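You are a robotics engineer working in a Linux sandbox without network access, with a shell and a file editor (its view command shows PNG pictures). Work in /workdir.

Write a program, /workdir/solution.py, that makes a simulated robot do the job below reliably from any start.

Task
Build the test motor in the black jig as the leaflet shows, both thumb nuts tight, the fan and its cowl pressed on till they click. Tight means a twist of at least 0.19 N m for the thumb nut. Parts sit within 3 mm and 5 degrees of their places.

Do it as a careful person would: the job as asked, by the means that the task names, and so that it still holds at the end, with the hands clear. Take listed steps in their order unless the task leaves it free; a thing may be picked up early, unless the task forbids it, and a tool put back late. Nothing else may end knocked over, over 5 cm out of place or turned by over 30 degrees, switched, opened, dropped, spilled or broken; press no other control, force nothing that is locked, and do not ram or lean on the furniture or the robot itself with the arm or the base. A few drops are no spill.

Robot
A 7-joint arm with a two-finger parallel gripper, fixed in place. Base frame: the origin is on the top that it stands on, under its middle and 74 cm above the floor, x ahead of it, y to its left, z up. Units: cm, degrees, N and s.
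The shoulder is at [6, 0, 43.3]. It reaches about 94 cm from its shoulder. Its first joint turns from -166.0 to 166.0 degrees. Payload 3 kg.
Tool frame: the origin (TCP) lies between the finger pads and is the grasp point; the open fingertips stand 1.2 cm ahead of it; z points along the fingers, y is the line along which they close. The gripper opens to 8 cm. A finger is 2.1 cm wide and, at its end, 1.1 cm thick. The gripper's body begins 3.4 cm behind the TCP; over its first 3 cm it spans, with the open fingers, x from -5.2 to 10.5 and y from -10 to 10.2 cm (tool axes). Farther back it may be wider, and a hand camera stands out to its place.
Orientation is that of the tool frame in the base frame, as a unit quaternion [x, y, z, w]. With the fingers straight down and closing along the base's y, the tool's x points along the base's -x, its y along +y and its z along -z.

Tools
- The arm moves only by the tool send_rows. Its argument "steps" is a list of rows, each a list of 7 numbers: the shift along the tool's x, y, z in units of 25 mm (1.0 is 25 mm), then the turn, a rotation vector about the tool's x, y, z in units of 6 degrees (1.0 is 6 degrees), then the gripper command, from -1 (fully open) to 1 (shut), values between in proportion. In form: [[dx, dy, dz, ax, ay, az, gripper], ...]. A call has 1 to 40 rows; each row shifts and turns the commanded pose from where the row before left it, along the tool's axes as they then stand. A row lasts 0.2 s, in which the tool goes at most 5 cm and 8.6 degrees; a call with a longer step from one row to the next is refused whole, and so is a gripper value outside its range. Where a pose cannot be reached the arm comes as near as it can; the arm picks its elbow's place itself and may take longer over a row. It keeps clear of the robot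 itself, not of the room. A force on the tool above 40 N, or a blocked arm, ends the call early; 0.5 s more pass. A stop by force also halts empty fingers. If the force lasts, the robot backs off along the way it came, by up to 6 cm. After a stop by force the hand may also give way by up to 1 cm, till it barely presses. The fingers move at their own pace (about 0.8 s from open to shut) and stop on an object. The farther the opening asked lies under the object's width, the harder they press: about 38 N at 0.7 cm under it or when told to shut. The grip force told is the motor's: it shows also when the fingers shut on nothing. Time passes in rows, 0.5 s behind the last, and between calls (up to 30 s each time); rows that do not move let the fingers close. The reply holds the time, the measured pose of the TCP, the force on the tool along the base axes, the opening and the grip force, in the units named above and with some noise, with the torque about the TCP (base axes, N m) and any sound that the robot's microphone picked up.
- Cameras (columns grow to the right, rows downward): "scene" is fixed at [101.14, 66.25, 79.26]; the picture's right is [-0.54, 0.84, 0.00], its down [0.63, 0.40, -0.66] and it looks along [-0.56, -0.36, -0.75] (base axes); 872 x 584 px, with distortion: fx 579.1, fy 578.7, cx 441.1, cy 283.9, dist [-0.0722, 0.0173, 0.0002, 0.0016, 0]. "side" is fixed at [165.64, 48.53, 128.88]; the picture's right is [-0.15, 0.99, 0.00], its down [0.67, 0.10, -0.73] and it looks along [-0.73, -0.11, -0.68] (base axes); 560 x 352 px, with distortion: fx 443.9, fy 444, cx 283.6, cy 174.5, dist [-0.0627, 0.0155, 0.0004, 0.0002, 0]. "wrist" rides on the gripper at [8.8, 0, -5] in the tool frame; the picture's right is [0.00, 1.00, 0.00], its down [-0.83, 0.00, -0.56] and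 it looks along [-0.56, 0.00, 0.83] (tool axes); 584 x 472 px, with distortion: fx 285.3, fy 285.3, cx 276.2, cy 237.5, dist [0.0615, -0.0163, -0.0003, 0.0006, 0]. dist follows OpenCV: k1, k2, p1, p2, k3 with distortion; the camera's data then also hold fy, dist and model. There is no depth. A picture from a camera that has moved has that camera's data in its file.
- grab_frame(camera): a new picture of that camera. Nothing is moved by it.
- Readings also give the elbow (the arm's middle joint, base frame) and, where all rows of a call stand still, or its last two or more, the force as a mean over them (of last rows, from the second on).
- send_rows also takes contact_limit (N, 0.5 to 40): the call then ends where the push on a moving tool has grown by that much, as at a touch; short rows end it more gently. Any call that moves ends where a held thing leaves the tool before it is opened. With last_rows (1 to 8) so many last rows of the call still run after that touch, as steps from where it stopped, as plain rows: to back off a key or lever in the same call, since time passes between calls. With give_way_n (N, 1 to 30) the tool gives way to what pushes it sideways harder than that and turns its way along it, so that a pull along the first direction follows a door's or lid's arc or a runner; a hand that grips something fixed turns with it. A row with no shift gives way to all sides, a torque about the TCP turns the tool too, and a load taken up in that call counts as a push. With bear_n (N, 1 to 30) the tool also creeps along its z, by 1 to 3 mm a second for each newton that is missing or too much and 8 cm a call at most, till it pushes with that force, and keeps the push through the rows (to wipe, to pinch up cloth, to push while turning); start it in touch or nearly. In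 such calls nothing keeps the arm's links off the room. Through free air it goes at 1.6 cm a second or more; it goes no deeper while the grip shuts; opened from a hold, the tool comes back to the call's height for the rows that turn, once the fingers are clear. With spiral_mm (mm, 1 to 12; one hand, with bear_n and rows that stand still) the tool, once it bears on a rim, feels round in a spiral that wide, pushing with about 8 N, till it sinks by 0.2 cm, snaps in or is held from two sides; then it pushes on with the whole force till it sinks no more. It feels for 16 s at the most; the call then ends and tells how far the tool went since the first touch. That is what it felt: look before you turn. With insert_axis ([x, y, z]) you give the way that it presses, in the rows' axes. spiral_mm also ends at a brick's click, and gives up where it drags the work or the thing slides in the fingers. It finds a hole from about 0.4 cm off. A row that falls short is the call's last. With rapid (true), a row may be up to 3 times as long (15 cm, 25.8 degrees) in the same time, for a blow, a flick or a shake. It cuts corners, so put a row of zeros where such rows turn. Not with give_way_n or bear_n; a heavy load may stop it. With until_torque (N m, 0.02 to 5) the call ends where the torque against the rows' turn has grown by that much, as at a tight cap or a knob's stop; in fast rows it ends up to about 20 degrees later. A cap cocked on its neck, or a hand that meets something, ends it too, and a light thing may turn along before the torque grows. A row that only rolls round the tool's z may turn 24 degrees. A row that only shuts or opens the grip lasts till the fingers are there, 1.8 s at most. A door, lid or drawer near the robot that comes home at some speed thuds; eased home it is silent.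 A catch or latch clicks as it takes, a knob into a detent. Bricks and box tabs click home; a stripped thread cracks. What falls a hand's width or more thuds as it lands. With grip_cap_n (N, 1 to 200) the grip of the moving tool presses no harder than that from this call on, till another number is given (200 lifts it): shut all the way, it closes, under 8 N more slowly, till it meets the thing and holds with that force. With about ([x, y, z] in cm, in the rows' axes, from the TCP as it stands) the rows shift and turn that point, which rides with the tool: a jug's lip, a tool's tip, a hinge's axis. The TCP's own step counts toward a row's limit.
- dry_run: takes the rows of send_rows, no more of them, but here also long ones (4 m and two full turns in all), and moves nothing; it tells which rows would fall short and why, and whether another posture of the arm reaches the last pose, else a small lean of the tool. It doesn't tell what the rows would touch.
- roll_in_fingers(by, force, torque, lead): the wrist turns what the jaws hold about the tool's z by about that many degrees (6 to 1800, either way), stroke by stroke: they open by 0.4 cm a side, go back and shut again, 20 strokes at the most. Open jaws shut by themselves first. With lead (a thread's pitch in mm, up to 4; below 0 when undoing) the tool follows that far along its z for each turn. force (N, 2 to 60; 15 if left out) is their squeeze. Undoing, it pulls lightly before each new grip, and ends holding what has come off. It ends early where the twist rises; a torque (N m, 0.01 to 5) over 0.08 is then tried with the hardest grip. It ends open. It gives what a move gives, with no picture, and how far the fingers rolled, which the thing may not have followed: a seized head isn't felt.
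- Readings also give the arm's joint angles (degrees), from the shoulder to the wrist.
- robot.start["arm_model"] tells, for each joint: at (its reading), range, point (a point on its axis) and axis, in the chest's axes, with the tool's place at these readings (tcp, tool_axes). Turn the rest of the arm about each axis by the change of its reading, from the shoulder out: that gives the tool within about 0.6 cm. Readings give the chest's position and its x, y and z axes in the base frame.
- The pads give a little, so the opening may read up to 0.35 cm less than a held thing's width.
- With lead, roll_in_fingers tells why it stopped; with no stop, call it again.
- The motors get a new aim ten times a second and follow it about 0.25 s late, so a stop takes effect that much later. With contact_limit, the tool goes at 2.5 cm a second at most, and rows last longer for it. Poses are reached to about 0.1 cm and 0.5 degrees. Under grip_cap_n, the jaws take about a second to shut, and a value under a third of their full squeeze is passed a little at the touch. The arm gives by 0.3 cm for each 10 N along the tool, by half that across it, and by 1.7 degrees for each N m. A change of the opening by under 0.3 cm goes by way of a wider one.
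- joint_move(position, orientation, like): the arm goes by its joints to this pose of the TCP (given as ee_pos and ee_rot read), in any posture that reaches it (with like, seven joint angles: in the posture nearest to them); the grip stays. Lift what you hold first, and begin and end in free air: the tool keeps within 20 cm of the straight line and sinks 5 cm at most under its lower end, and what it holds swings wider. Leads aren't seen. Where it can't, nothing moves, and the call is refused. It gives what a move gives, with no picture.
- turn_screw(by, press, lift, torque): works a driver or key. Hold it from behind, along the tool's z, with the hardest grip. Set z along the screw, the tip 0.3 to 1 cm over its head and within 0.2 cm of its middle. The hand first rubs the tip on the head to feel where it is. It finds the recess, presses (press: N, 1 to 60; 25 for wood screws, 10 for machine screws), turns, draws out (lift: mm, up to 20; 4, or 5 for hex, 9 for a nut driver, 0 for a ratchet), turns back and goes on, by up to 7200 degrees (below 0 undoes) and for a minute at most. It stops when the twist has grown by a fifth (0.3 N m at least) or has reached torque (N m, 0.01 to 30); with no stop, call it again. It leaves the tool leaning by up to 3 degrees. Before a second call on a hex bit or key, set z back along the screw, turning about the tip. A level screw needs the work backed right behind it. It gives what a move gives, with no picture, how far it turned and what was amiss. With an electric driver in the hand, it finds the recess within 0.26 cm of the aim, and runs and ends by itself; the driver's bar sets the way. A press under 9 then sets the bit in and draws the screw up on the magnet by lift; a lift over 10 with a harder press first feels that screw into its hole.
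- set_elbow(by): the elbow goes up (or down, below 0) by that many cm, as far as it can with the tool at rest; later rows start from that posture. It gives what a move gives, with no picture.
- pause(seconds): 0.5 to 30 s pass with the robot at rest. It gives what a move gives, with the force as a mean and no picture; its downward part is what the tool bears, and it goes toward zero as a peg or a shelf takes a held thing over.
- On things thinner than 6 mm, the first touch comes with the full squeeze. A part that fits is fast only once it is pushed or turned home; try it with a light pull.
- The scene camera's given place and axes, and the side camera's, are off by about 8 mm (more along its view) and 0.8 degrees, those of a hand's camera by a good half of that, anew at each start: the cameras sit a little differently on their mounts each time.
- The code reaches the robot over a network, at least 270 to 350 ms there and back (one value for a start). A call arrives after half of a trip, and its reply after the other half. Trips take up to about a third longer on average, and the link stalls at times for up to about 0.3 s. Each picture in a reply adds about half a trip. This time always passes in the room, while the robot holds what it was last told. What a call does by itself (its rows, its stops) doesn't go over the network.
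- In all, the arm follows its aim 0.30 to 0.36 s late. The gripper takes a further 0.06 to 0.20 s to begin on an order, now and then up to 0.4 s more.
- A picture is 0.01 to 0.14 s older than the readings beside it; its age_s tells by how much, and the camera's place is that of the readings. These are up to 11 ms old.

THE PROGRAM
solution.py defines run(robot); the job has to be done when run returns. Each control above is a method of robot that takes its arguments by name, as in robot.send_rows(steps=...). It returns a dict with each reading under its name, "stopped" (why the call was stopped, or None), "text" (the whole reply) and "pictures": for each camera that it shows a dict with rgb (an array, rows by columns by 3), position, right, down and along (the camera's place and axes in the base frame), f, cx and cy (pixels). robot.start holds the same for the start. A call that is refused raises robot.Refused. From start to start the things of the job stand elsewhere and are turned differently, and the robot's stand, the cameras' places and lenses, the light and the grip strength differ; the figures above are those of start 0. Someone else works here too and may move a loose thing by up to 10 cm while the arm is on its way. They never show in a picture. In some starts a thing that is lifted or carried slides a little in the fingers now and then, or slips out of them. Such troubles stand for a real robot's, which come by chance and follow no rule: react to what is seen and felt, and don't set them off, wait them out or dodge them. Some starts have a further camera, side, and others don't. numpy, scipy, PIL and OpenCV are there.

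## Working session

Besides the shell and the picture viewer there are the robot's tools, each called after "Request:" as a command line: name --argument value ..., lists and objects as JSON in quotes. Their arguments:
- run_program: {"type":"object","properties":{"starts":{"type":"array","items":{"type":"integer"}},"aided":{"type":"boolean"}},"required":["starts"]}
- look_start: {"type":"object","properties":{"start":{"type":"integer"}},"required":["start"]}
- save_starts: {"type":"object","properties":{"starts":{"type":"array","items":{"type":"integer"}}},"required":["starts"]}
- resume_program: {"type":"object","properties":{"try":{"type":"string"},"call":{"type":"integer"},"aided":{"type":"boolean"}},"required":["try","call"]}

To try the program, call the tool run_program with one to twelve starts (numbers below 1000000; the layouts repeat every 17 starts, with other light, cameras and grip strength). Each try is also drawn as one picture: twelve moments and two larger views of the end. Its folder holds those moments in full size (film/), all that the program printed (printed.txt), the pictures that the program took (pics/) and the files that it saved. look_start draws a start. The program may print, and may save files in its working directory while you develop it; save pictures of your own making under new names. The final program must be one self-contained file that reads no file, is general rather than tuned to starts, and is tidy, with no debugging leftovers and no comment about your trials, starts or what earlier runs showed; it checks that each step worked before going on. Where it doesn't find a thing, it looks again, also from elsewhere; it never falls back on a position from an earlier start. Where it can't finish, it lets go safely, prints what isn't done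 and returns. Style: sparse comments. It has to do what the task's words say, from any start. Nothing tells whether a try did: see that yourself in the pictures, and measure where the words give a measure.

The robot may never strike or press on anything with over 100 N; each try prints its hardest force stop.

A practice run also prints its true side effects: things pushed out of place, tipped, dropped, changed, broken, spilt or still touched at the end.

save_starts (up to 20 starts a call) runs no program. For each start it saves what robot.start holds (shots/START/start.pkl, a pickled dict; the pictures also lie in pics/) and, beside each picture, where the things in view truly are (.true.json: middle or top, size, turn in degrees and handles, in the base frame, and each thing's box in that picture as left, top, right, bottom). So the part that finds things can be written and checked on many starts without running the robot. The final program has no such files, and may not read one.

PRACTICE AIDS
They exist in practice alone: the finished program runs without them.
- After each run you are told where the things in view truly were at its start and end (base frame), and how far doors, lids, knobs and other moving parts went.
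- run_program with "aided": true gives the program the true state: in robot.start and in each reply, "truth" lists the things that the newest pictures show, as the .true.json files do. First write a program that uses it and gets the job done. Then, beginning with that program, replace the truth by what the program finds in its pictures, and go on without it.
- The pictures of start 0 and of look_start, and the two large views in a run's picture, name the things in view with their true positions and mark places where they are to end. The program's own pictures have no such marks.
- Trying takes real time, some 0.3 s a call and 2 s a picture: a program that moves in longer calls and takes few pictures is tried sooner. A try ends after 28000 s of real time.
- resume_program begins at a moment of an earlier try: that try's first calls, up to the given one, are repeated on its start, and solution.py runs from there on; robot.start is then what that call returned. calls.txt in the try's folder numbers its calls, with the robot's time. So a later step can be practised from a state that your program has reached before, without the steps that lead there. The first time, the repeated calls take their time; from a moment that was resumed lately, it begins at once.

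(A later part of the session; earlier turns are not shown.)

```bash
cd /workdir && ls && wc -l src/*.py && cat mk.sh
```

```text
__pycache__
armstart.pkl
cal.pkl
dev.py
edit.py
fit0.py
found.pkl
geo.py
jigs.pkl
leaf.pkl
lib0.py
main0.py
main1.py
main2.py
main3.py
main4.py
mk.sh
mont.py
mount15.pkl
pics
runs
shots
show.py
solution.py
src
src_v1
start0
stop.py
t1.py
t10.py
t11.py
t12.py
t13.py
t14.py
t15.py
t16.py
t17.py
t18.py
t19.py
t2.py
t20.py
t21.py
t22.py
t23.py
t24.py
t25.py
t26.py
t27.py
t28.py
t3.py
t4.py
t5.py
t6.py
t7.py
t8.py
t9.py
v
worlds.pkl
   80 src/a_base.py
   61 src/b_find.py
   84 src/b_fit.py
  178 src/b_see.py
  124 src/b_shapes.py
  127 src/c_kin.py
  193 src/d_room.py
  172 src/e_plan.py
  235 src/f_sight.py
  356 src/g_job.py
   87 src/x_dev.py
 1697 total
#!/bin/bash
# ./mk.sh -> dev build (logging); ./mk.sh final -> clean build; ./mk.sh extra.py -> dev build + extra
cd /workdir; cat src/a_base.py src/b_see.py src/b_shapes.py src/b_fit.py src/b_find.py src/c_kin.py src/d_room.py src/e_plan.py src/f_sight.py src/g_job.py > solution.py
if [ "$1" != final ]; then cat src/x_dev.py "$@" >> solution.py; fi; python3 -m py_compile solution.py
```

```bash
cd /workdir && cat src/a_base.py src/c_kin.py src/d_room.py
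```

```text
"""Builds the test motor in its jig, in the order of the leaflet. Units: cm, degrees, N."""
from collections import namedtuple
from contextlib import contextmanager
from copy import copy
from functools import lru_cache
from itertools import product

import cv2
import numpy as np
from scipy.optimize import least_squares
from scipy.spatial.transform import Rotation

UP = np.array([0.0, 0.0, 1.0])


class Failed(Exception):
    """A step that did not work."""


def vec(*values):
    return np.array(values, float)


def norm(v):
    return np.linalg.norm(v, axis=-1)


def wrap(angle, period=360):
    return (angle + period / 2) % period - period / 2


def heading(v):
    return np.degrees(np.arctan2(v[1], v[0]))


def level(yaw):
    return vec(np.cos(np.radians(yaw)), np.sin(np.radians(yaw)), 0)


def turn(rotvec):
    return Rotation.from_rotvec(rotvec, degrees=True).as_matrix()


def rotvec(matrix):
    return Rotation.from_matrix(matrix).as_rotvec(degrees=True)


def frame(position=(0, 0, 0), rotation=np.eye(3)):
    pose = np.eye(4)
    pose[:3, :3], pose[:3, 3] = rotation, position
    return pose


def upright(x, y, z=0.0, yaw=0.0):
    return frame((x, y, z), turn(UP * yaw))


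def hand_at(position, yaw, lean=0.0):
    """Fingers down, the camera looking towards yaw; lean swings the fingertips that way."""
    return frame(position, turn(UP * yaw) @ turn((0, 180 - lean, 0)))


def shifted(pose, shift):
    return frame(pose[:3, 3] + shift, pose[:3, :3])


def raised(pose, height):
    return shifted(pose, UP * height)


def inverse(pose):
    return frame(-pose[:3, :3].T @ pose[:3, 3], pose[:3, :3].T)


def carry(pose, points):
    return points @ np.swapaxes(pose[..., :3, :3], -1, -2) + pose[..., None, :3, 3]


def tilt_of(pose):
    return np.degrees(np.arccos(np.clip(pose[2, 2], -1, 1)))


# ---------------------------------------------------------------- arm geometry

def dot(a, b):
    return (a * b).sum(-1)


def swing(axis, angle, v):
    """Turns vectors about an axis by angles in radians."""
    cos, sin = np.cos(angle)[..., None], np.sin(angle)[..., None]
    return v * cos + np.cross(axis, v) * sin + axis * dot(axis, v)[..., None] * (1 - cos)


def angle_about(axis, v, goal):
    return np.arctan2(dot(axis, np.cross(v, goal)), dot(v, goal) - dot(axis, v) * dot(axis, goal))


def two_turns(first, second, v, goal, branch):
    """Angles about two square axes, the second applied first, that bring v to goal; nan where none do."""
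    a, b = dot(first, goal), dot(second, v)
    rest = dot(v, v) - a * a - b * b
    side = branch * np.sqrt(np.where(rest > 0, rest, np.nan))
    middle = a[..., None] * first + b[..., None] * second + side[..., None] * np.cross(first, second)
    return angle_about(first, middle, goal), angle_about(second, v, middle)


class Kinematics:
    def __init__(self, start):
        model, chest = start["arm_model"], vec(*start["chest position"])
        self.at = vec(*model["at"])
        self.low, self.high = np.array(model["range"], float).T
        self.points = np.array(model["point"]) + chest
        self.axes = np.array(model["axis"]) / norm(model["axis"])[:, None]
        self.tool = frame(model["tcp"] + chest, turn(rotvec(np.array(model["tool_axes"]).T)))
        self.shoulder = self.points[0]

    def forward(self, joints):
        """Tool poses, joint points and joint axes for rows of joint angles."""
        pose = np.tile(np.eye(4), (len(joints), 1, 1))
        points, axes = [], []
        for point, axis, angle in zip(self.points, self.axes, (joints - self.at).T):
            points.append(pose[:, :3, :3] @ point + pose[:, :3, 3])
            axes.append(pose[:, :3, :3] @ axis)
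            step = np.tile(np.eye(4), (len(joints), 1, 1))
            step[:, :3, :3] = turn(angle[:, None] * axis)
            step[:, :3, 3] = point - step[:, :3, :3] @ point
            pose = pose @ step
        return pose @ self.tool, np.stack(points, 1), np.stack(axes, 1)

    def postures(self, pose):
        """Rows of all joint angles that reach a pose, in steps of the last joint."""
        axes, points = self.axes, self.points
        shoulder, elbow, wrist = points[0], points[3], points[4]
        move = pose @ inverse(self.tool)
        last = np.radians(np.arange(self.low[6] + 4, self.high[6] - 4, 1.5) - self.at[6])
        seen = points[6] + swing(axes[6], last, carry(inverse(move), shoulder[None]) - points[6]) - wrist
        upper, fore = (v - axes[3] * dot(axes[3], v) for v in (shoulder - elbow, wrist - elbow))
        cos = (dot(upper, upper) + dot(fore, fore) - dot(seen, seen)) / (2 * norm(upper) * norm(fore))
        inner = angle_about(axes[3], fore, upper)
        bend = inner - np.sign(inner) * np.arccos(np.where(abs(cos) < 0.999, cos, np.nan))
        branches = vec((1, 1), (1, -1), (-1, 1), (-1, -1)).T[..., None]
        roll, pitch = two_turns(axes[4], axes[5], seen,
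                                elbow + swing(axes[3], -bend, shoulder - elbow) - wrist, branches[0])

        def by_shoulder(v):
            for axis, angle in zip(axes[3:], (bend, roll, pitch, last)):
                v = swing(axis, -angle, v)
            return v @ move[:3, :3].T

        base, lift = two_turns(axes[0], axes[1], axes[2] + 0 * seen, by_shoulder(axes[2]), branches[1])
        swivel = angle_about(axes[2], axes[1], swing(axes[1], -lift, swing(axes[0], -base, by_shoulder(axes[1]))))
        joints = np.stack(np.broadcast_arrays(base, lift, swivel, bend, roll, pitch, last), -1).reshape(-1, 7)
        middle = (self.low + self.high) / 2
        joints = middle + wrap(np.degrees(joints[np.isfinite(joints).all(1)]) + self.at - middle)
        return joints[((joints > self.low + 3) & (joints < self.high - 3)).all(1) & (abs(joints[:, [2, 4]]) < 110).all(1)]

    def solve(self, pose, near=None):
        """The easiest posture for a pose, or the one nearest to given angles; None if there is none."""
        joints = self.postures(pose)
        if not len(joints):
            return None
        room = np.minimum(joints - self.low, self.high - joints)
        cost = (np.maximum(15 - room, 0) ** 2).sum(1) * 10
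        if near is None:
            cost += joints[:, 2] ** 2 + 0.15 * joints[:, 4] ** 2
        else:
            cost += ((joints - near) ** 2).sum(1)
        return joints[cost.argmin()]


def shell(low, high, step=1.0):
    """Points on the faces of a box."""
    ticks = [np.linspace(a, b, int(np.ceil(abs(b - a) / step)) + 1) for a, b in zip(low, high)]
    grid = np.stack(np.meshgrid(*ticks), -1).reshape(-1, 3)
    return grid[(np.isclose(grid, low) | np.isclose(grid, high)).any(1)]


def balls(points, radius=0.0):
    return np.c_[points, np.full(len(points), radius)]


def hand_balls():
    """The gripper's body with its camera and flange, as centres and radii in the tool frame."""
    round_part = np.linspace((0, -5.8, -7.7), (0, 6.2, -7.0), 9)
    box = shell((-3.15, -10.1, -10), (3.15, 10.25, -3.4), 1.3)
    box = box[norm(box[:, None] - round_part).min(1) > 4.6]
    fittings = [shell((-5.25, -1.7, -8), (-3.5, 1.7, -4.45), 1.8), shell((7.5, -1.4, -8.5), (10.6, 1.4, -5.1), 1.7)]
    return np.vstack([balls(round_part, 4.75), balls(np.vstack([box, *fittings])),
                      vec((5.8, 0, -8.2, 0.7), (0, 0, -13, 5), (0, 0, -18, 5.5), (0, 0, -24, 6), (-4.2, -4.2, -12.7, 3.8))])


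HAND = hand_balls()


def finger_points(opening):
    finger = np.vstack([shell((-1.05, 0, -0.4), (1.05, 1.1, 1.2), 1.1), shell((-1.05, 0, -3.4), (1.05, 2.3, -0.4), 1.2)])
    finger[:, 1] += opening / 2
    return np.vstack([finger, finger * (1, -1, 1)])


def link_balls(points, axes):
    """Centres and radii of balls that cover the wrist, the forearm and the elbow."""
    elbow, wrist, knuckle = points[:, 3], points[:, 4], points[:, 6] - 10.7 * axes[:, 6]
    centres = [wrist, wrist + 7 * axes[:, 5], (wrist + knuckle) / 2, wrist - 10 * axes[:, 4] + 6 * axes[:, 5],
               wrist - 19 * axes[:, 4], wrist - 28 * axes[:, 4], elbow]
    return np.stack(centres, 1), vec(6.5, 6.5, 6.5, 6, 7, 7.5, 10)


# ---------------------------------------------------------------- moving

def gaps(things, points, far=12.0):
    """The distance of each point from the nearest of the things, up to far."""
    gap = np.full(points.shape[:-1], far)
    for thing in things:
        near = norm(points - thing.middle) < thing.shape.reach + far
        if near.any():
            gap[near] = np.minimum(gap[near], thing.shape.gap(thing.local(points[near])))
    return gap


def inside_bench(bench, points):
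    """How far points lie from the bench's front edge, or from where the mat ends."""
    along, across = np.moveaxis(carry(inverse(bench), points)[..., :2], -1, 0)
    return np.minimum(across + 17.5, 60 - abs(along))


NO_LOAD = np.zeros((0, 3))
MOST_FOLDED = 167


class Slipped(Failed):
    """The part has left the fingers."""


class Refused(Failed):
    """The arm would not make a move."""


class Arm:
    def __init__(self, robot, things):
        self.robot, self.things = robot, things
        self.kinematics = Kinematics(robot.start)
        self.opening = 8.0
        self.load = NO_LOAD
        self.bench = None
        self.trail = []
        self.clicked = False
        self.note(robot.start)
        self.pose = self.measured

    def note(self, reply):
        self.reply = reply
        self.clicked |= "snap" in reply.get("heard", "") or "click" in reply.get("heard", "")
        self.measured = frame(reply["ee_pos"], Rotation.from_quat(reply["ee_rot"]).as_matrix())
        self.joints = vec(*reply["joint angles"])
        self.width = reply["grip_width"]
        self.force = vec(*reply.get("mean force", reply["contact_force"]))

    def obstacles(self, skip=()):
        return [thing for thing in self.things if thing.pose is not None and thing not in skip]

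    def clearance(self, joints, opening=None, skip=(), load=None):
        """For rows of joint angles, the least gap to the room; the bench counts 2 cm lower."""
        tool, points, axes = self.kinematics.forward(np.atleast_2d(joints))
        fingers = finger_points(self.width if opening is None else opening)
        hand = np.vstack([HAND, balls(fingers), balls(self.load if load is None else load)])
        centres, radii = link_balls(points, axes)
        centres = np.concatenate([carry(tool, hand[:, :3]), centres], 1)
        radii = np.r_[hand[:, 3], radii]
        floor = (centres[..., 2] - radii).min(1)
        room = (gaps(self.obstacles(skip), centres, 14.0) - radii).min(1)
        return np.minimum(room, np.where(floor > 0.08, floor + 2, floor - 0.1))

    def posture(self, pose, near=None):
        return self.kinematics.solve(pose, near)

    def postures(self, poses):
        """Joint angles that follow a list of poses without a change of posture, or None."""
        path = []
        for pose in poses:
            joints = self.posture(pose, path[-1] if path else None)
            if joints is None or path and abs(joints - path[-1]).max() > 40:
                return None
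            path.append(joints)

    def waypoints(self, pose, joints):
        """A pose, and others above it, farther from the arm's column and over the jig, with their postures."""
        outwards = level(heading(pose[:3, 3] - self.kinematics.shoulder))
        vias = [shifted(pose, UP * up + outwards * out) for up in (0.5, 3, 6, 10, 15, 22, 30) for out in (0, 7, 15)]
        vias += [hand_at(self.bench[:3, 3] + UP * height, heading(self.bench[:3, 3])) for height in (28, 40)]
        stops = [(via, self.posture(via, joints)) for via in vias[1:]]
        return [(pose, joints)] + [(via, q) for via, q in stops if q is not None and q[3] < MOST_FOLDED]

    def route(self, goal, joints, barred):
        """The shortest and lowest way to a pose that keeps clear of the room, and a load over the bench."""
        inside = min(5, *inside_bench(self.bench, vec(self.pose[:3, 3], goal[:3, 3]))) - 1 if len(self.load) else -np.inf
        enough = min(2.0, self.clearance([self.joints, joints]).min() - 0.15)

        @lru_cache(None)
        def leg(first, second):
            if second in barred and first == tuple(self.joints):
                return -np.inf
            sweep = np.linspace(first, second, int(abs(vec(*second) - first).max() / 2) + 2)
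            strays = inside_bench(self.bench, self.kinematics.forward(sweep)[0][:, :3, 3]).min() < inside
            return min(self.clearance(sweep).min(), 0.5 if strays else np.inf)

        def cost(route):
            postures = np.array([self.joints] + [q for _, q in route])
            return norm(np.diff(postures, axis=0)).sum() / 10 + len(route) + max(pose[2, 3] for pose, _ in route) / 3

        def routes():
            yield [(goal, joints)]
            firsts, lasts = self.waypoints(self.pose, self.joints), self.waypoints(goal, joints)
            yield from sorted(([first] * (first is not firsts[0]) + [last] * (last is not lasts[0]) + [lasts[0]]
                               for first, last in product(firsts, lasts)), key=cost)

        best, best_gap = None, min(enough, 0.3)
        for route in routes():
            stops = [tuple(self.joints)] + [tuple(q) for _, q in route]
            legs = list(zip(stops, stops[1:]))
            if all(leg(*ends) >= best_gap for ends in legs[::2] + legs[1::2]):
                best, best_gap = route, min(leg(*ends) for ends in legs) + 0.1
                if best_gap > enough:
                    break
        if best is None:
            raise Failed("there is no clear way for the arm")
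        return best

    def travel(self, goal, joints=None):
        """Goes through free air to a pose."""
        joints = self.posture(goal) if joints is None else joints
        if joints is None:
            raise Failed("a pose is out of reach")
        barred = []
        while True:
            try:
                for pose, q in self.route(goal, joints, barred):
                    self.jump(pose, q)
                return
            except Refused:
                barred.append(tuple(q))
                if len(barred) > 5:
                    raise

    def rise(self):
        """Lifts the hand over all parts."""
        lowest = carry(self.pose, np.vstack([HAND[:, :3], finger_points(8), self.load]))[:, 2].min()
        if lowest < 13:
            stops = self.waypoints(raised(self.pose, 13 - lowest), self.joints)[1:]
            self.travel(*min(stops, key=lambda stop: norm(stop[1] - self.joints) + 99 * (self.clearance(stop[1])[0] < 2)))

    def jump(self, pose, joints=None):
        """One move by the joints, which ends more exactly than rows do; a short one may go by rows instead."""
        joints = self.joints if joints is None else joints
        try:
            self.note(self.robot.joint_move(position=pose[:3, 3].tolist(), like=joints.tolist(),
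                                            orientation=Rotation.from_matrix(pose[:3, :3]).as_quat().tolist()))
            self.pose = self.measured if self.reply["stopped"] else pose
            self.check_load()
        except self.robot.Refused as refusal:
            if abs(joints - self.joints).max() > 25 or norm(pose[:3, 3] - self.pose[:3, 3]) > 9:
                raise Refused(f"a move was refused: {refusal}")
            self.slide(pose, 1.0, contact_limit=8)
        if self.reply["stopped"]:
            raise Failed(f"a move was stopped: {self.reply['stopped']}")

    def check_load(self):
        self.trail = self.trail[-1:] + [self.measured[:3, 3]]
        if len(self.load) and self.width < 0.3:
            self.pose = self.measured
            raise Slipped("the part slipped out of the fingers")

    def rows(self, rows, **options):
        grip = float(np.clip(1 - self.opening / 4, -1, 1))
        self.note(self.robot.send_rows(steps=[[*map(float, row), grip] for row in rows], **options))
        self.check_load()

    def slide(self, goal, pace=2.0, **options):
        """Goes straight to a pose, pace cm a row; tells whether it got there without a stop."""
        start = self.pose
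        shift, spin = goal[:3, 3] - start[:3, 3], rotvec(start[:3, :3].T @ goal[:3, :3])
        count = int(np.clip(np.ceil(max(norm(shift) / pace, norm(spin) / 6)), 1, 40))
        self.rows([[*(shift @ start[:3, :3] @ turn(spin * i / count) / count / 2.5), *(spin / count / 6)]
                   for i in range(count)], **options)
        if self.reply["stopped"]:
            done = (self.measured[:3, 3] - start[:3, 3]) @ shift / max(shift @ shift, 1e-6)
            goal = frame(start[:3, 3] + shift * done, start[:3, :3] @ turn(spin * np.clip(done, 0, 1)))
        self.pose = goal
        return not self.reply["stopped"]

    def lower(self, height, pace, limit):
        """Goes straight down to a height, or till it pushes with the limit; gives how far above that it ended."""
        self.slide(raised(self.pose, height - self.pose[2, 3]), pace, contact_limit=limit)
        return self.measured[2, 3] - height

    def grip(self, opening, **options):
        self.opening = opening
        self.rows([[0] * 6], **options)
```

```bash
cd /workdir && cat src/g_job.py
```

```text
# ---------------------------------------------------------------- the job

# The leaflet's steps: the part, its seat in the jig (x and the height of its foot),
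# how far above the seat its close fit begins, and the hand's lean.
Step = namedtuple("Step", "kind x z entry lean")
STEPS = [
    Step("front shield", 0, 3.0, 0.7, 0),
    Step("bearing", 0, 3.75, 0.55, -52),
    Step("stator", 0, 4.0, 0.3, 0),
    Step("rotor", 0, 1.6, 3.4, 0),
    Step("bearing", 0, 9.25, 3.65, 0),
    Step("housing", 0, 4.0, 5.0, 0),
    Step("rear shield", 0, 9.9, 3.0, 0),
    Step("nut", STUD, 11.2, 1.2, 0),
    Step("nut", -STUD, 11.2, 1.2, 0),
    Step("fan", 0, 11.6, 1.3, 0),
    Step("cowl", 0, 11.2, 0.5, 0),
]
NUT_TORQUE = 0.27
NUT_THREAD = 0.6
RAKE_LEANS = -52, -42, 30, 15


class Job:
    def __init__(self, robot):
        self.parts = [Thing(step.kind, loose=True) for step in STEPS]
        self.arm = Arm(robot, [*self.parts, Thing("block")])
        self.sight = Sight(self.arm)
        self.motor = []
        self.base = self.shaft = None
        self.part = self.held = self.width = self.seat = None

    def build(self):
        self.sight.explore()
        self.base = self.sight.bench
        for step in STEPS[len(self.motor):]:
            if step.kind in ("front shield", "rear shield"):
                self.persist(self.prepare)
            self.persist(self.add, step)

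    def persist(self, action, *arguments):
        for tries_left in range(6, -1, -1):
            try:
                self.tidy()
                return action(*arguments)
            except Failed as trouble:
                if not tries_left:
                    raise
                print(f"Trying again: {trouble}.")

    def tidy(self):
        """After a mishap, puts down what is held, or finds what was lost."""
        arm, part = self.arm, self.part
        if part and arm.width < 0.3:
            trail, self.part, arm.load = arm.trail, None, NO_LOAD
            arm.grip(8)
            self.sight.find_again(part, trail, self.ledges(part))
        elif part:
            self.set_down(GRIPS[part.kind][0], 0)
        for part in self.parts:
            if part.pose is None:
                self.sight.find_again(part, [self.base[:3, 3]], self.ledges(part))

    def ledges(self, part):
        """Places over the bench where a part may have been caught."""
        seats = [raised(self.base @ upright(step.x, 0, step.z), height)[:3, 3] for step in STEPS if step.kind == part.kind
                 for height in np.arange(0, step.entry + 0.5, 0.3)]
        return np.vstack([seats, grid(raised(self.base, 3), 14, 6, 0.4), grid(raised(self.base, 4), 10, 5, 0.4)])

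    def prepare(self):
        """Brings out the parts that the hand could not get at when their turn comes."""
        motor = Thing("motor")
        self.arm.things.append(motor)
        try:
            for index, part in enumerate(self.parts):
                while part.loose:
                    motor.pose = self.base if index > 2 else None
                    reach = plan_grasp(self.arm, part, *any_grasp(part), good=0.4, skip=self.parts[:index])
                    motor.pose = None
                    if room(reach) > 0.4 or self.bring_out(part, GRIPS[part.kind][0], 0):
                        break
        finally:
            self.arm.things.remove(motor)

    def add(self, step):
        self.fetch(step.kind, GRIPS[step.kind][0], step.lean)
        self.mount(step)

    def fetch(self, kind, grip, lean):
        """Takes a part with a grip and a lean, first moving it to a clear place where they need that."""
        parts = [part for part in self.parts if part.loose and part.kind == kind]
        for _ in range(8):
            rooms = [room(plan_grasp(self.arm, part, [grip], [lean])) * part.standing for part in parts]
            if max(rooms) <= 0.5:
                self.bring_out(max(parts, key=lambda part: room(plan_grasp(self.arm, part, *any_grasp(part)))), grip, lean)
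            elif self.pick(parts[np.argmax(rooms)], [grip], [lean]):
                return
        raise Failed(f"the {kind} could not be taken")

    def bring_out(self, part, grip, lean):
        """One move towards having a part stand in a clear place; tells whether it does now."""
        def graspable():
            return room(plan_grasp(self.arm, part, *any_grasp(part))) > 0.25

        if graspable():
            if self.pick(part, *any_grasp(part)):
                self.set_down(grip, lean)
                return part.standing
            return False
        others = sorted((other for other in self.parts if other.loose and other is not part and other.pose is not None),
                        key=lambda other: norm(other.middle - part.middle))
        for plan, count in product((graspable, lambda: self.rake_lean(part)), range(5)):
            with without([other for other in others[:count] if plan is graspable or other.kind != "rear shield"]):
                found = plan()
            if found and count:
                self.bring_out(others[count - 1], GRIPS[others[count - 1].kind][0], 0)
            elif found:
                self.rake(part, found)
            if found:
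                return False
        raise Failed(f"the hand cannot get at the {part.kind}")

    def rake_lean(self, part):
        """The lean to hold the rear shield with, so that it can push a part into the open; or None."""
        rake = next(other for other in self.parts if other.kind == "rear shield")
        model = Thing(rake.kind, np.eye(4))
        for lean in RAKE_LEANS if rake.loose and rake is not part else ():
            sweep = plan_sweep(self.arm, part, rake, inverse(hand_poses(model, EAR_GRIP, lean)[0]))
            if sweep and sweep.merit > FREEING:
                return lean
        return None

    def rake(self, part, lean):
        """Pushes a part out from under the stand with the rear shield."""
        arm, sight = self.arm, self.sight
        if not sight.review(sight.look_at(part.middle, 30, heading(-part.middle), 25), part):
            return
        self.fetch("rear shield", EAR_GRIP, lean)
        self.check_hold()
        sweep = plan_sweep(arm, part, self.part, self.held)
        if not sweep:
            raise Failed(f"the {part.kind} cannot be pushed out")
        start = part.middle
        arm.travel(raised(sweep.poses[0], 0.8), sweep.joints)
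        arm.jump(sweep.poses[0])
        for index, pose in enumerate(sweep.poses[1:]):
            if not arm.slide(pose, 0.6, contact_limit=7) and not index:
                arm.slide(sweep.poses[0])
                raise Failed("the rear shield met something under the stand")
        part.pose = shifted(part.pose, sweep.end - start * (1, 1, 0))
        self.set_down(GRIPS["rear shield"][0], 0)
        sight.find_again(part, [sweep.end])

    def pick(self, part, grips, leans):
        """Grips and lifts a part; tells whether that worked."""
        arm, sight = self.arm, self.sight
        if not sight.review(sight.look_at(part.middle, 28), part):
            return False
        reach = plan_grasp(arm, part, grips, leans)
        if not reach:
            return False
        arm.grip(reach.opening)
        arm.travel(reach.above, reach.joints[-1])
        if not sight.review(sight.snap(), part):
            return False
        pose = part.pose @ inverse(reach.held)
        arm.travel(shifted(pose, reach.way), reach.joints[-1])
        if arm.slide(pose, 0.5, contact_limit=5):
            arm.grip(0)
        if arm.opening or abs(arm.width + 0.12 - reach.width) > 0.3:
            arm.grip(reach.opening)
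            arm.slide(shifted(pose, reach.way))
            sight.find_again(part, [part.middle])
            return False
        held, part.shape = reach.held, SHAPES[part.kind]
        if not part.shape.period:
            held = held @ upright(0, 0, 0, heading(held[1, :3]) - 90)
        self.part, self.width, part.pose = part, reach.width, None
        self.hold(held)
        arm.slide(raised(pose, 0.4), 0.4)
        arm.slide(shifted(arm.pose, reach.way), 1.0)
        return True

    def hold(self, held):
        self.held = held
        self.arm.load = carry(held, self.part.shape.lines[::3, :3])

    def check_hold(self):
        """Measures how the part lies in the fingers; tells whether that is about as it was."""
        held, support = self.sight.in_hand(self.part, self.held)
        change = held @ inverse(self.held)
        if support > 0.2:
            self.hold(held)
        return support > 0.2 and norm(change[:3, 3]) < 0.5 and norm(rotvec(change[:3, :3])) < 6

    def plan_release(self, pose, skip=(), spare=1.0, yaws=None):
        """The roomiest way to hold the part at a pose, with the turns that its shape allows."""
        part = self.part
        part.pose = pose
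        poses = [pose @ upright(0, 0, 0, yaw) @ inverse(self.held) for yaw in yaws or range(0, 360, part.shape.period or 10)]
        reach = best_reach(self.arm, part, poses, min(self.width + spare, 8), skip)
        part.pose = None
        return reach

    def let_go(self, reach):
        arm, part = self.arm, self.part
        part.pose, arm.load, self.part = arm.pose @ self.held, NO_LOAD, None
        arm.grip(reach.opening)
        arm.slide(shifted(arm.pose, reach.way), 1.0)

    def clear_places(self):
        bench, things = self.sight.bench, self.arm.obstacles()
        places = grid(bench @ upright(0, 5), 76, 22, 2.0)
        space = np.minimum(gaps(things, places + UP, 13.0), gaps(things, places + 6.5 * UP, 13.0))
        space = np.minimum(space, gaps([Thing("motor", bench)], places + 6.5 * UP, 15.0) - 2)
        merit = space - 0.05 * norm(places - self.arm.pose[:3, 3]) - 0.3 * np.maximum(abs(norm(places) - 55) - 14, 0)
        return peaks(spread(places, [heading(bench[:3, 0])]), merit + 10, 6, 6.0)

    def plan_set_down(self, grip, lean):
        """A place for the held part, as nearly upright as the hand can turn it, where it can be taken again."""
        part, places = self.part, self.clear_places()
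        jaws, fingers = self.held[1, :3], self.held[2, :3]
        steepness = 180 - tilt_of(self.held)
        for tilt in sorted({max(steepness - most, 0) for most in (68, 58, 52, 42, 32)}):
            rest = max((frame(rotation=turn(jaws * angle)) for angle in (tilt, -tilt)), key=lambda rest: -rest[2, :3] @ fingers)
            rest = raised(rest, -carry(rest, part.shape.lines[:, :3])[:, 2].min() * (tilt > 0))
            best, best_gap = None, 0.3
            for place, yaw in product(places, range(0, 360 if tilt else part.shape.period or 1, 45)):
                reach = self.plan_release(place @ upright(0, 0, 0, yaw) @ rest, (), 1.5, [0] if tilt else None)
                if room(reach) > best_gap:
                    part.pose = place @ upright(0, 0, 0, yaw)
                    gap = min(reach.gap, max(room(plan_grasp(self.arm, part, [grip], [lean])), 0.35))
                    part.pose = None
                    if gap > best_gap:
                        best, best_gap = reach, gap
                if best_gap > 1.2:
                    break
            if best:
                return best
        raise Failed(f"there is no clear place for the {part.kind}")

    def set_down(self, grip, lean):
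        arm, part = self.arm, self.part
        self.check_hold()
        reach = self.plan_set_down(grip, lean)
        planned = reach.pose @ self.held
        arm.travel(raised(reach.pose, 2))
        self.check_hold()
        goal = planned @ inverse(self.held)
        arm.jump(raised(goal, 2))
        arm.lower(goal[2, 3] - 0.8, 0.15, 3)
        self.let_go(reach)
        part.pose = planned
        if tilt_of(planned) > 1:
            self.sight.find_again(part, [part.middle])

    def mount(self, step):
        arm, part = self.arm, self.part
        seat = self.base @ upright(step.x, 0, step.z)
        if step.lean:
            reach = self.plan_release(seat, self.motor[:1], 0.7, (90, 270))
        else:
            reach = self.plan_release(seat, (), 1.2)
        if not reach:
            raise Failed(f"there is no room for the hand with the {part.kind}")
        seat = reach.pose @ self.held
        top = max([3.7] + [other.pose[2, 3] + other.shape.height for other in self.motor])
        lift = top + 1.2 - step.z
        for attempt in range(3):
            arm.travel(raised(seat @ inverse(self.held), lift))
            if not self.check_hold():
                raise Failed(f"the {part.kind} slid in the fingers")
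            goal = seat @ inverse(self.held)
            arm.jump(raised(goal, lift))
            if self.insert(step, goal):
                break
            arm.slide(raised(arm.pose, goal[2, 3] + lift - arm.pose[2, 3]), 0.5)
        else:
            raise Failed(f"the {part.kind} did not go in")
        if step.kind == "nut":
            self.tighten(goal)
        reach.way = UP * (max(top, step.z + part.shape.height) + 3.2 - goal[2, 3])
        self.let_go(reach)
        part.pose = seat
        self.inspect(part, step)
        part.loose = False
        self.motor.append(part)

    def insert(self, step, goal):
        """Lowers the held part into its seat; tells whether it got there."""
        arm, depth = self.arm, goal[2, 3]
        snaps = step.kind in ("fan", "cowl")
        allowed = 0.27 + {"nut": NUT_THREAD, "fan": 0.5, "cowl": 0.1}.get(step.kind, 0.2 * bool(step.lean))
        arm.clicked = False
        if arm.slide(raised(goal, step.entry + 0.5), 0.5, contact_limit=5):
            arm.jump(raised(goal, step.entry + 0.5))
        for feel in (False, False, True, False, True):
            if feel:
                arm.rows([[0] * 6] * 3, bear_n=8, spiral_mm=4, insert_axis=(-UP @ arm.pose[:3, :3]).tolist())
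                arm.pose = frame(arm.measured[:3, 3], arm.pose[:3, :3])
                height = arm.measured[2, 3] - depth
            else:
                height = arm.lower(depth - 0.5, 0.25, 4) - 0.5
            if height < allowed:
                break
        else:
            return False
        if snaps:
            height = arm.lower(depth - 1.0, 0.15, 22) - 1.0
            return arm.clicked and height < 0.3
        return True

    def tighten(self, goal):
        arm = self.arm
        for _ in range(7):
            arm.load = NO_LOAD
            arm.note(arm.robot.roll_in_fingers(by=1800, lead=1, torque=NUT_TORQUE, force=15))
            arm.pose = arm.measured
            if "twist" in (arm.reply["stopped"] or ""):
                break
        arm.grip(0)
        arm.rows([[0, 0, 0, 0, 0, 0.1]] * 30, until_torque=0.24)
        arm.pose = arm.measured

    def inspect(self, part, step):
        arm, sight = self.arm, self.sight
        arm.grip(8)
        arm.jump(arm.pose)
        pose = sight.in_seat(part)
        if pose is None or not in_place(pose, part):
            part.pose = pose
            raise Failed(f"the {part.kind} does not sit in its place")
        if step.kind == "front shield":
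            views = [sight.look_at(part.middle, 19, heading(self.base[:3, 0]) + turned, -25) for turned in (-60, 60)]
            part.pose, _, _ = fit(part.shape, part.pose, list(filter(None, views)), (0.3, 0.3, 0, 0, 0, 3),
                                  sight.screens(part), (16, 4, 3, 2))
            self.base = raised(part.pose, -step.z)

    def withdraw(self):
        """Puts down what is still held and takes the hand away."""
        for action in (self.tidy if self.part else self.arm.rise, self.arm.rise):
            try:
                action()
            except Failed as trouble:
                print(f"While withdrawing: {trouble}.")


def run(robot):
    job = Job(robot)
    try:
        job.build()
    except Failed as trouble:
        print(f"Not done: {', '.join(step.kind for step in STEPS[len(job.motor):])} ({trouble}).")
    job.withdraw()
```

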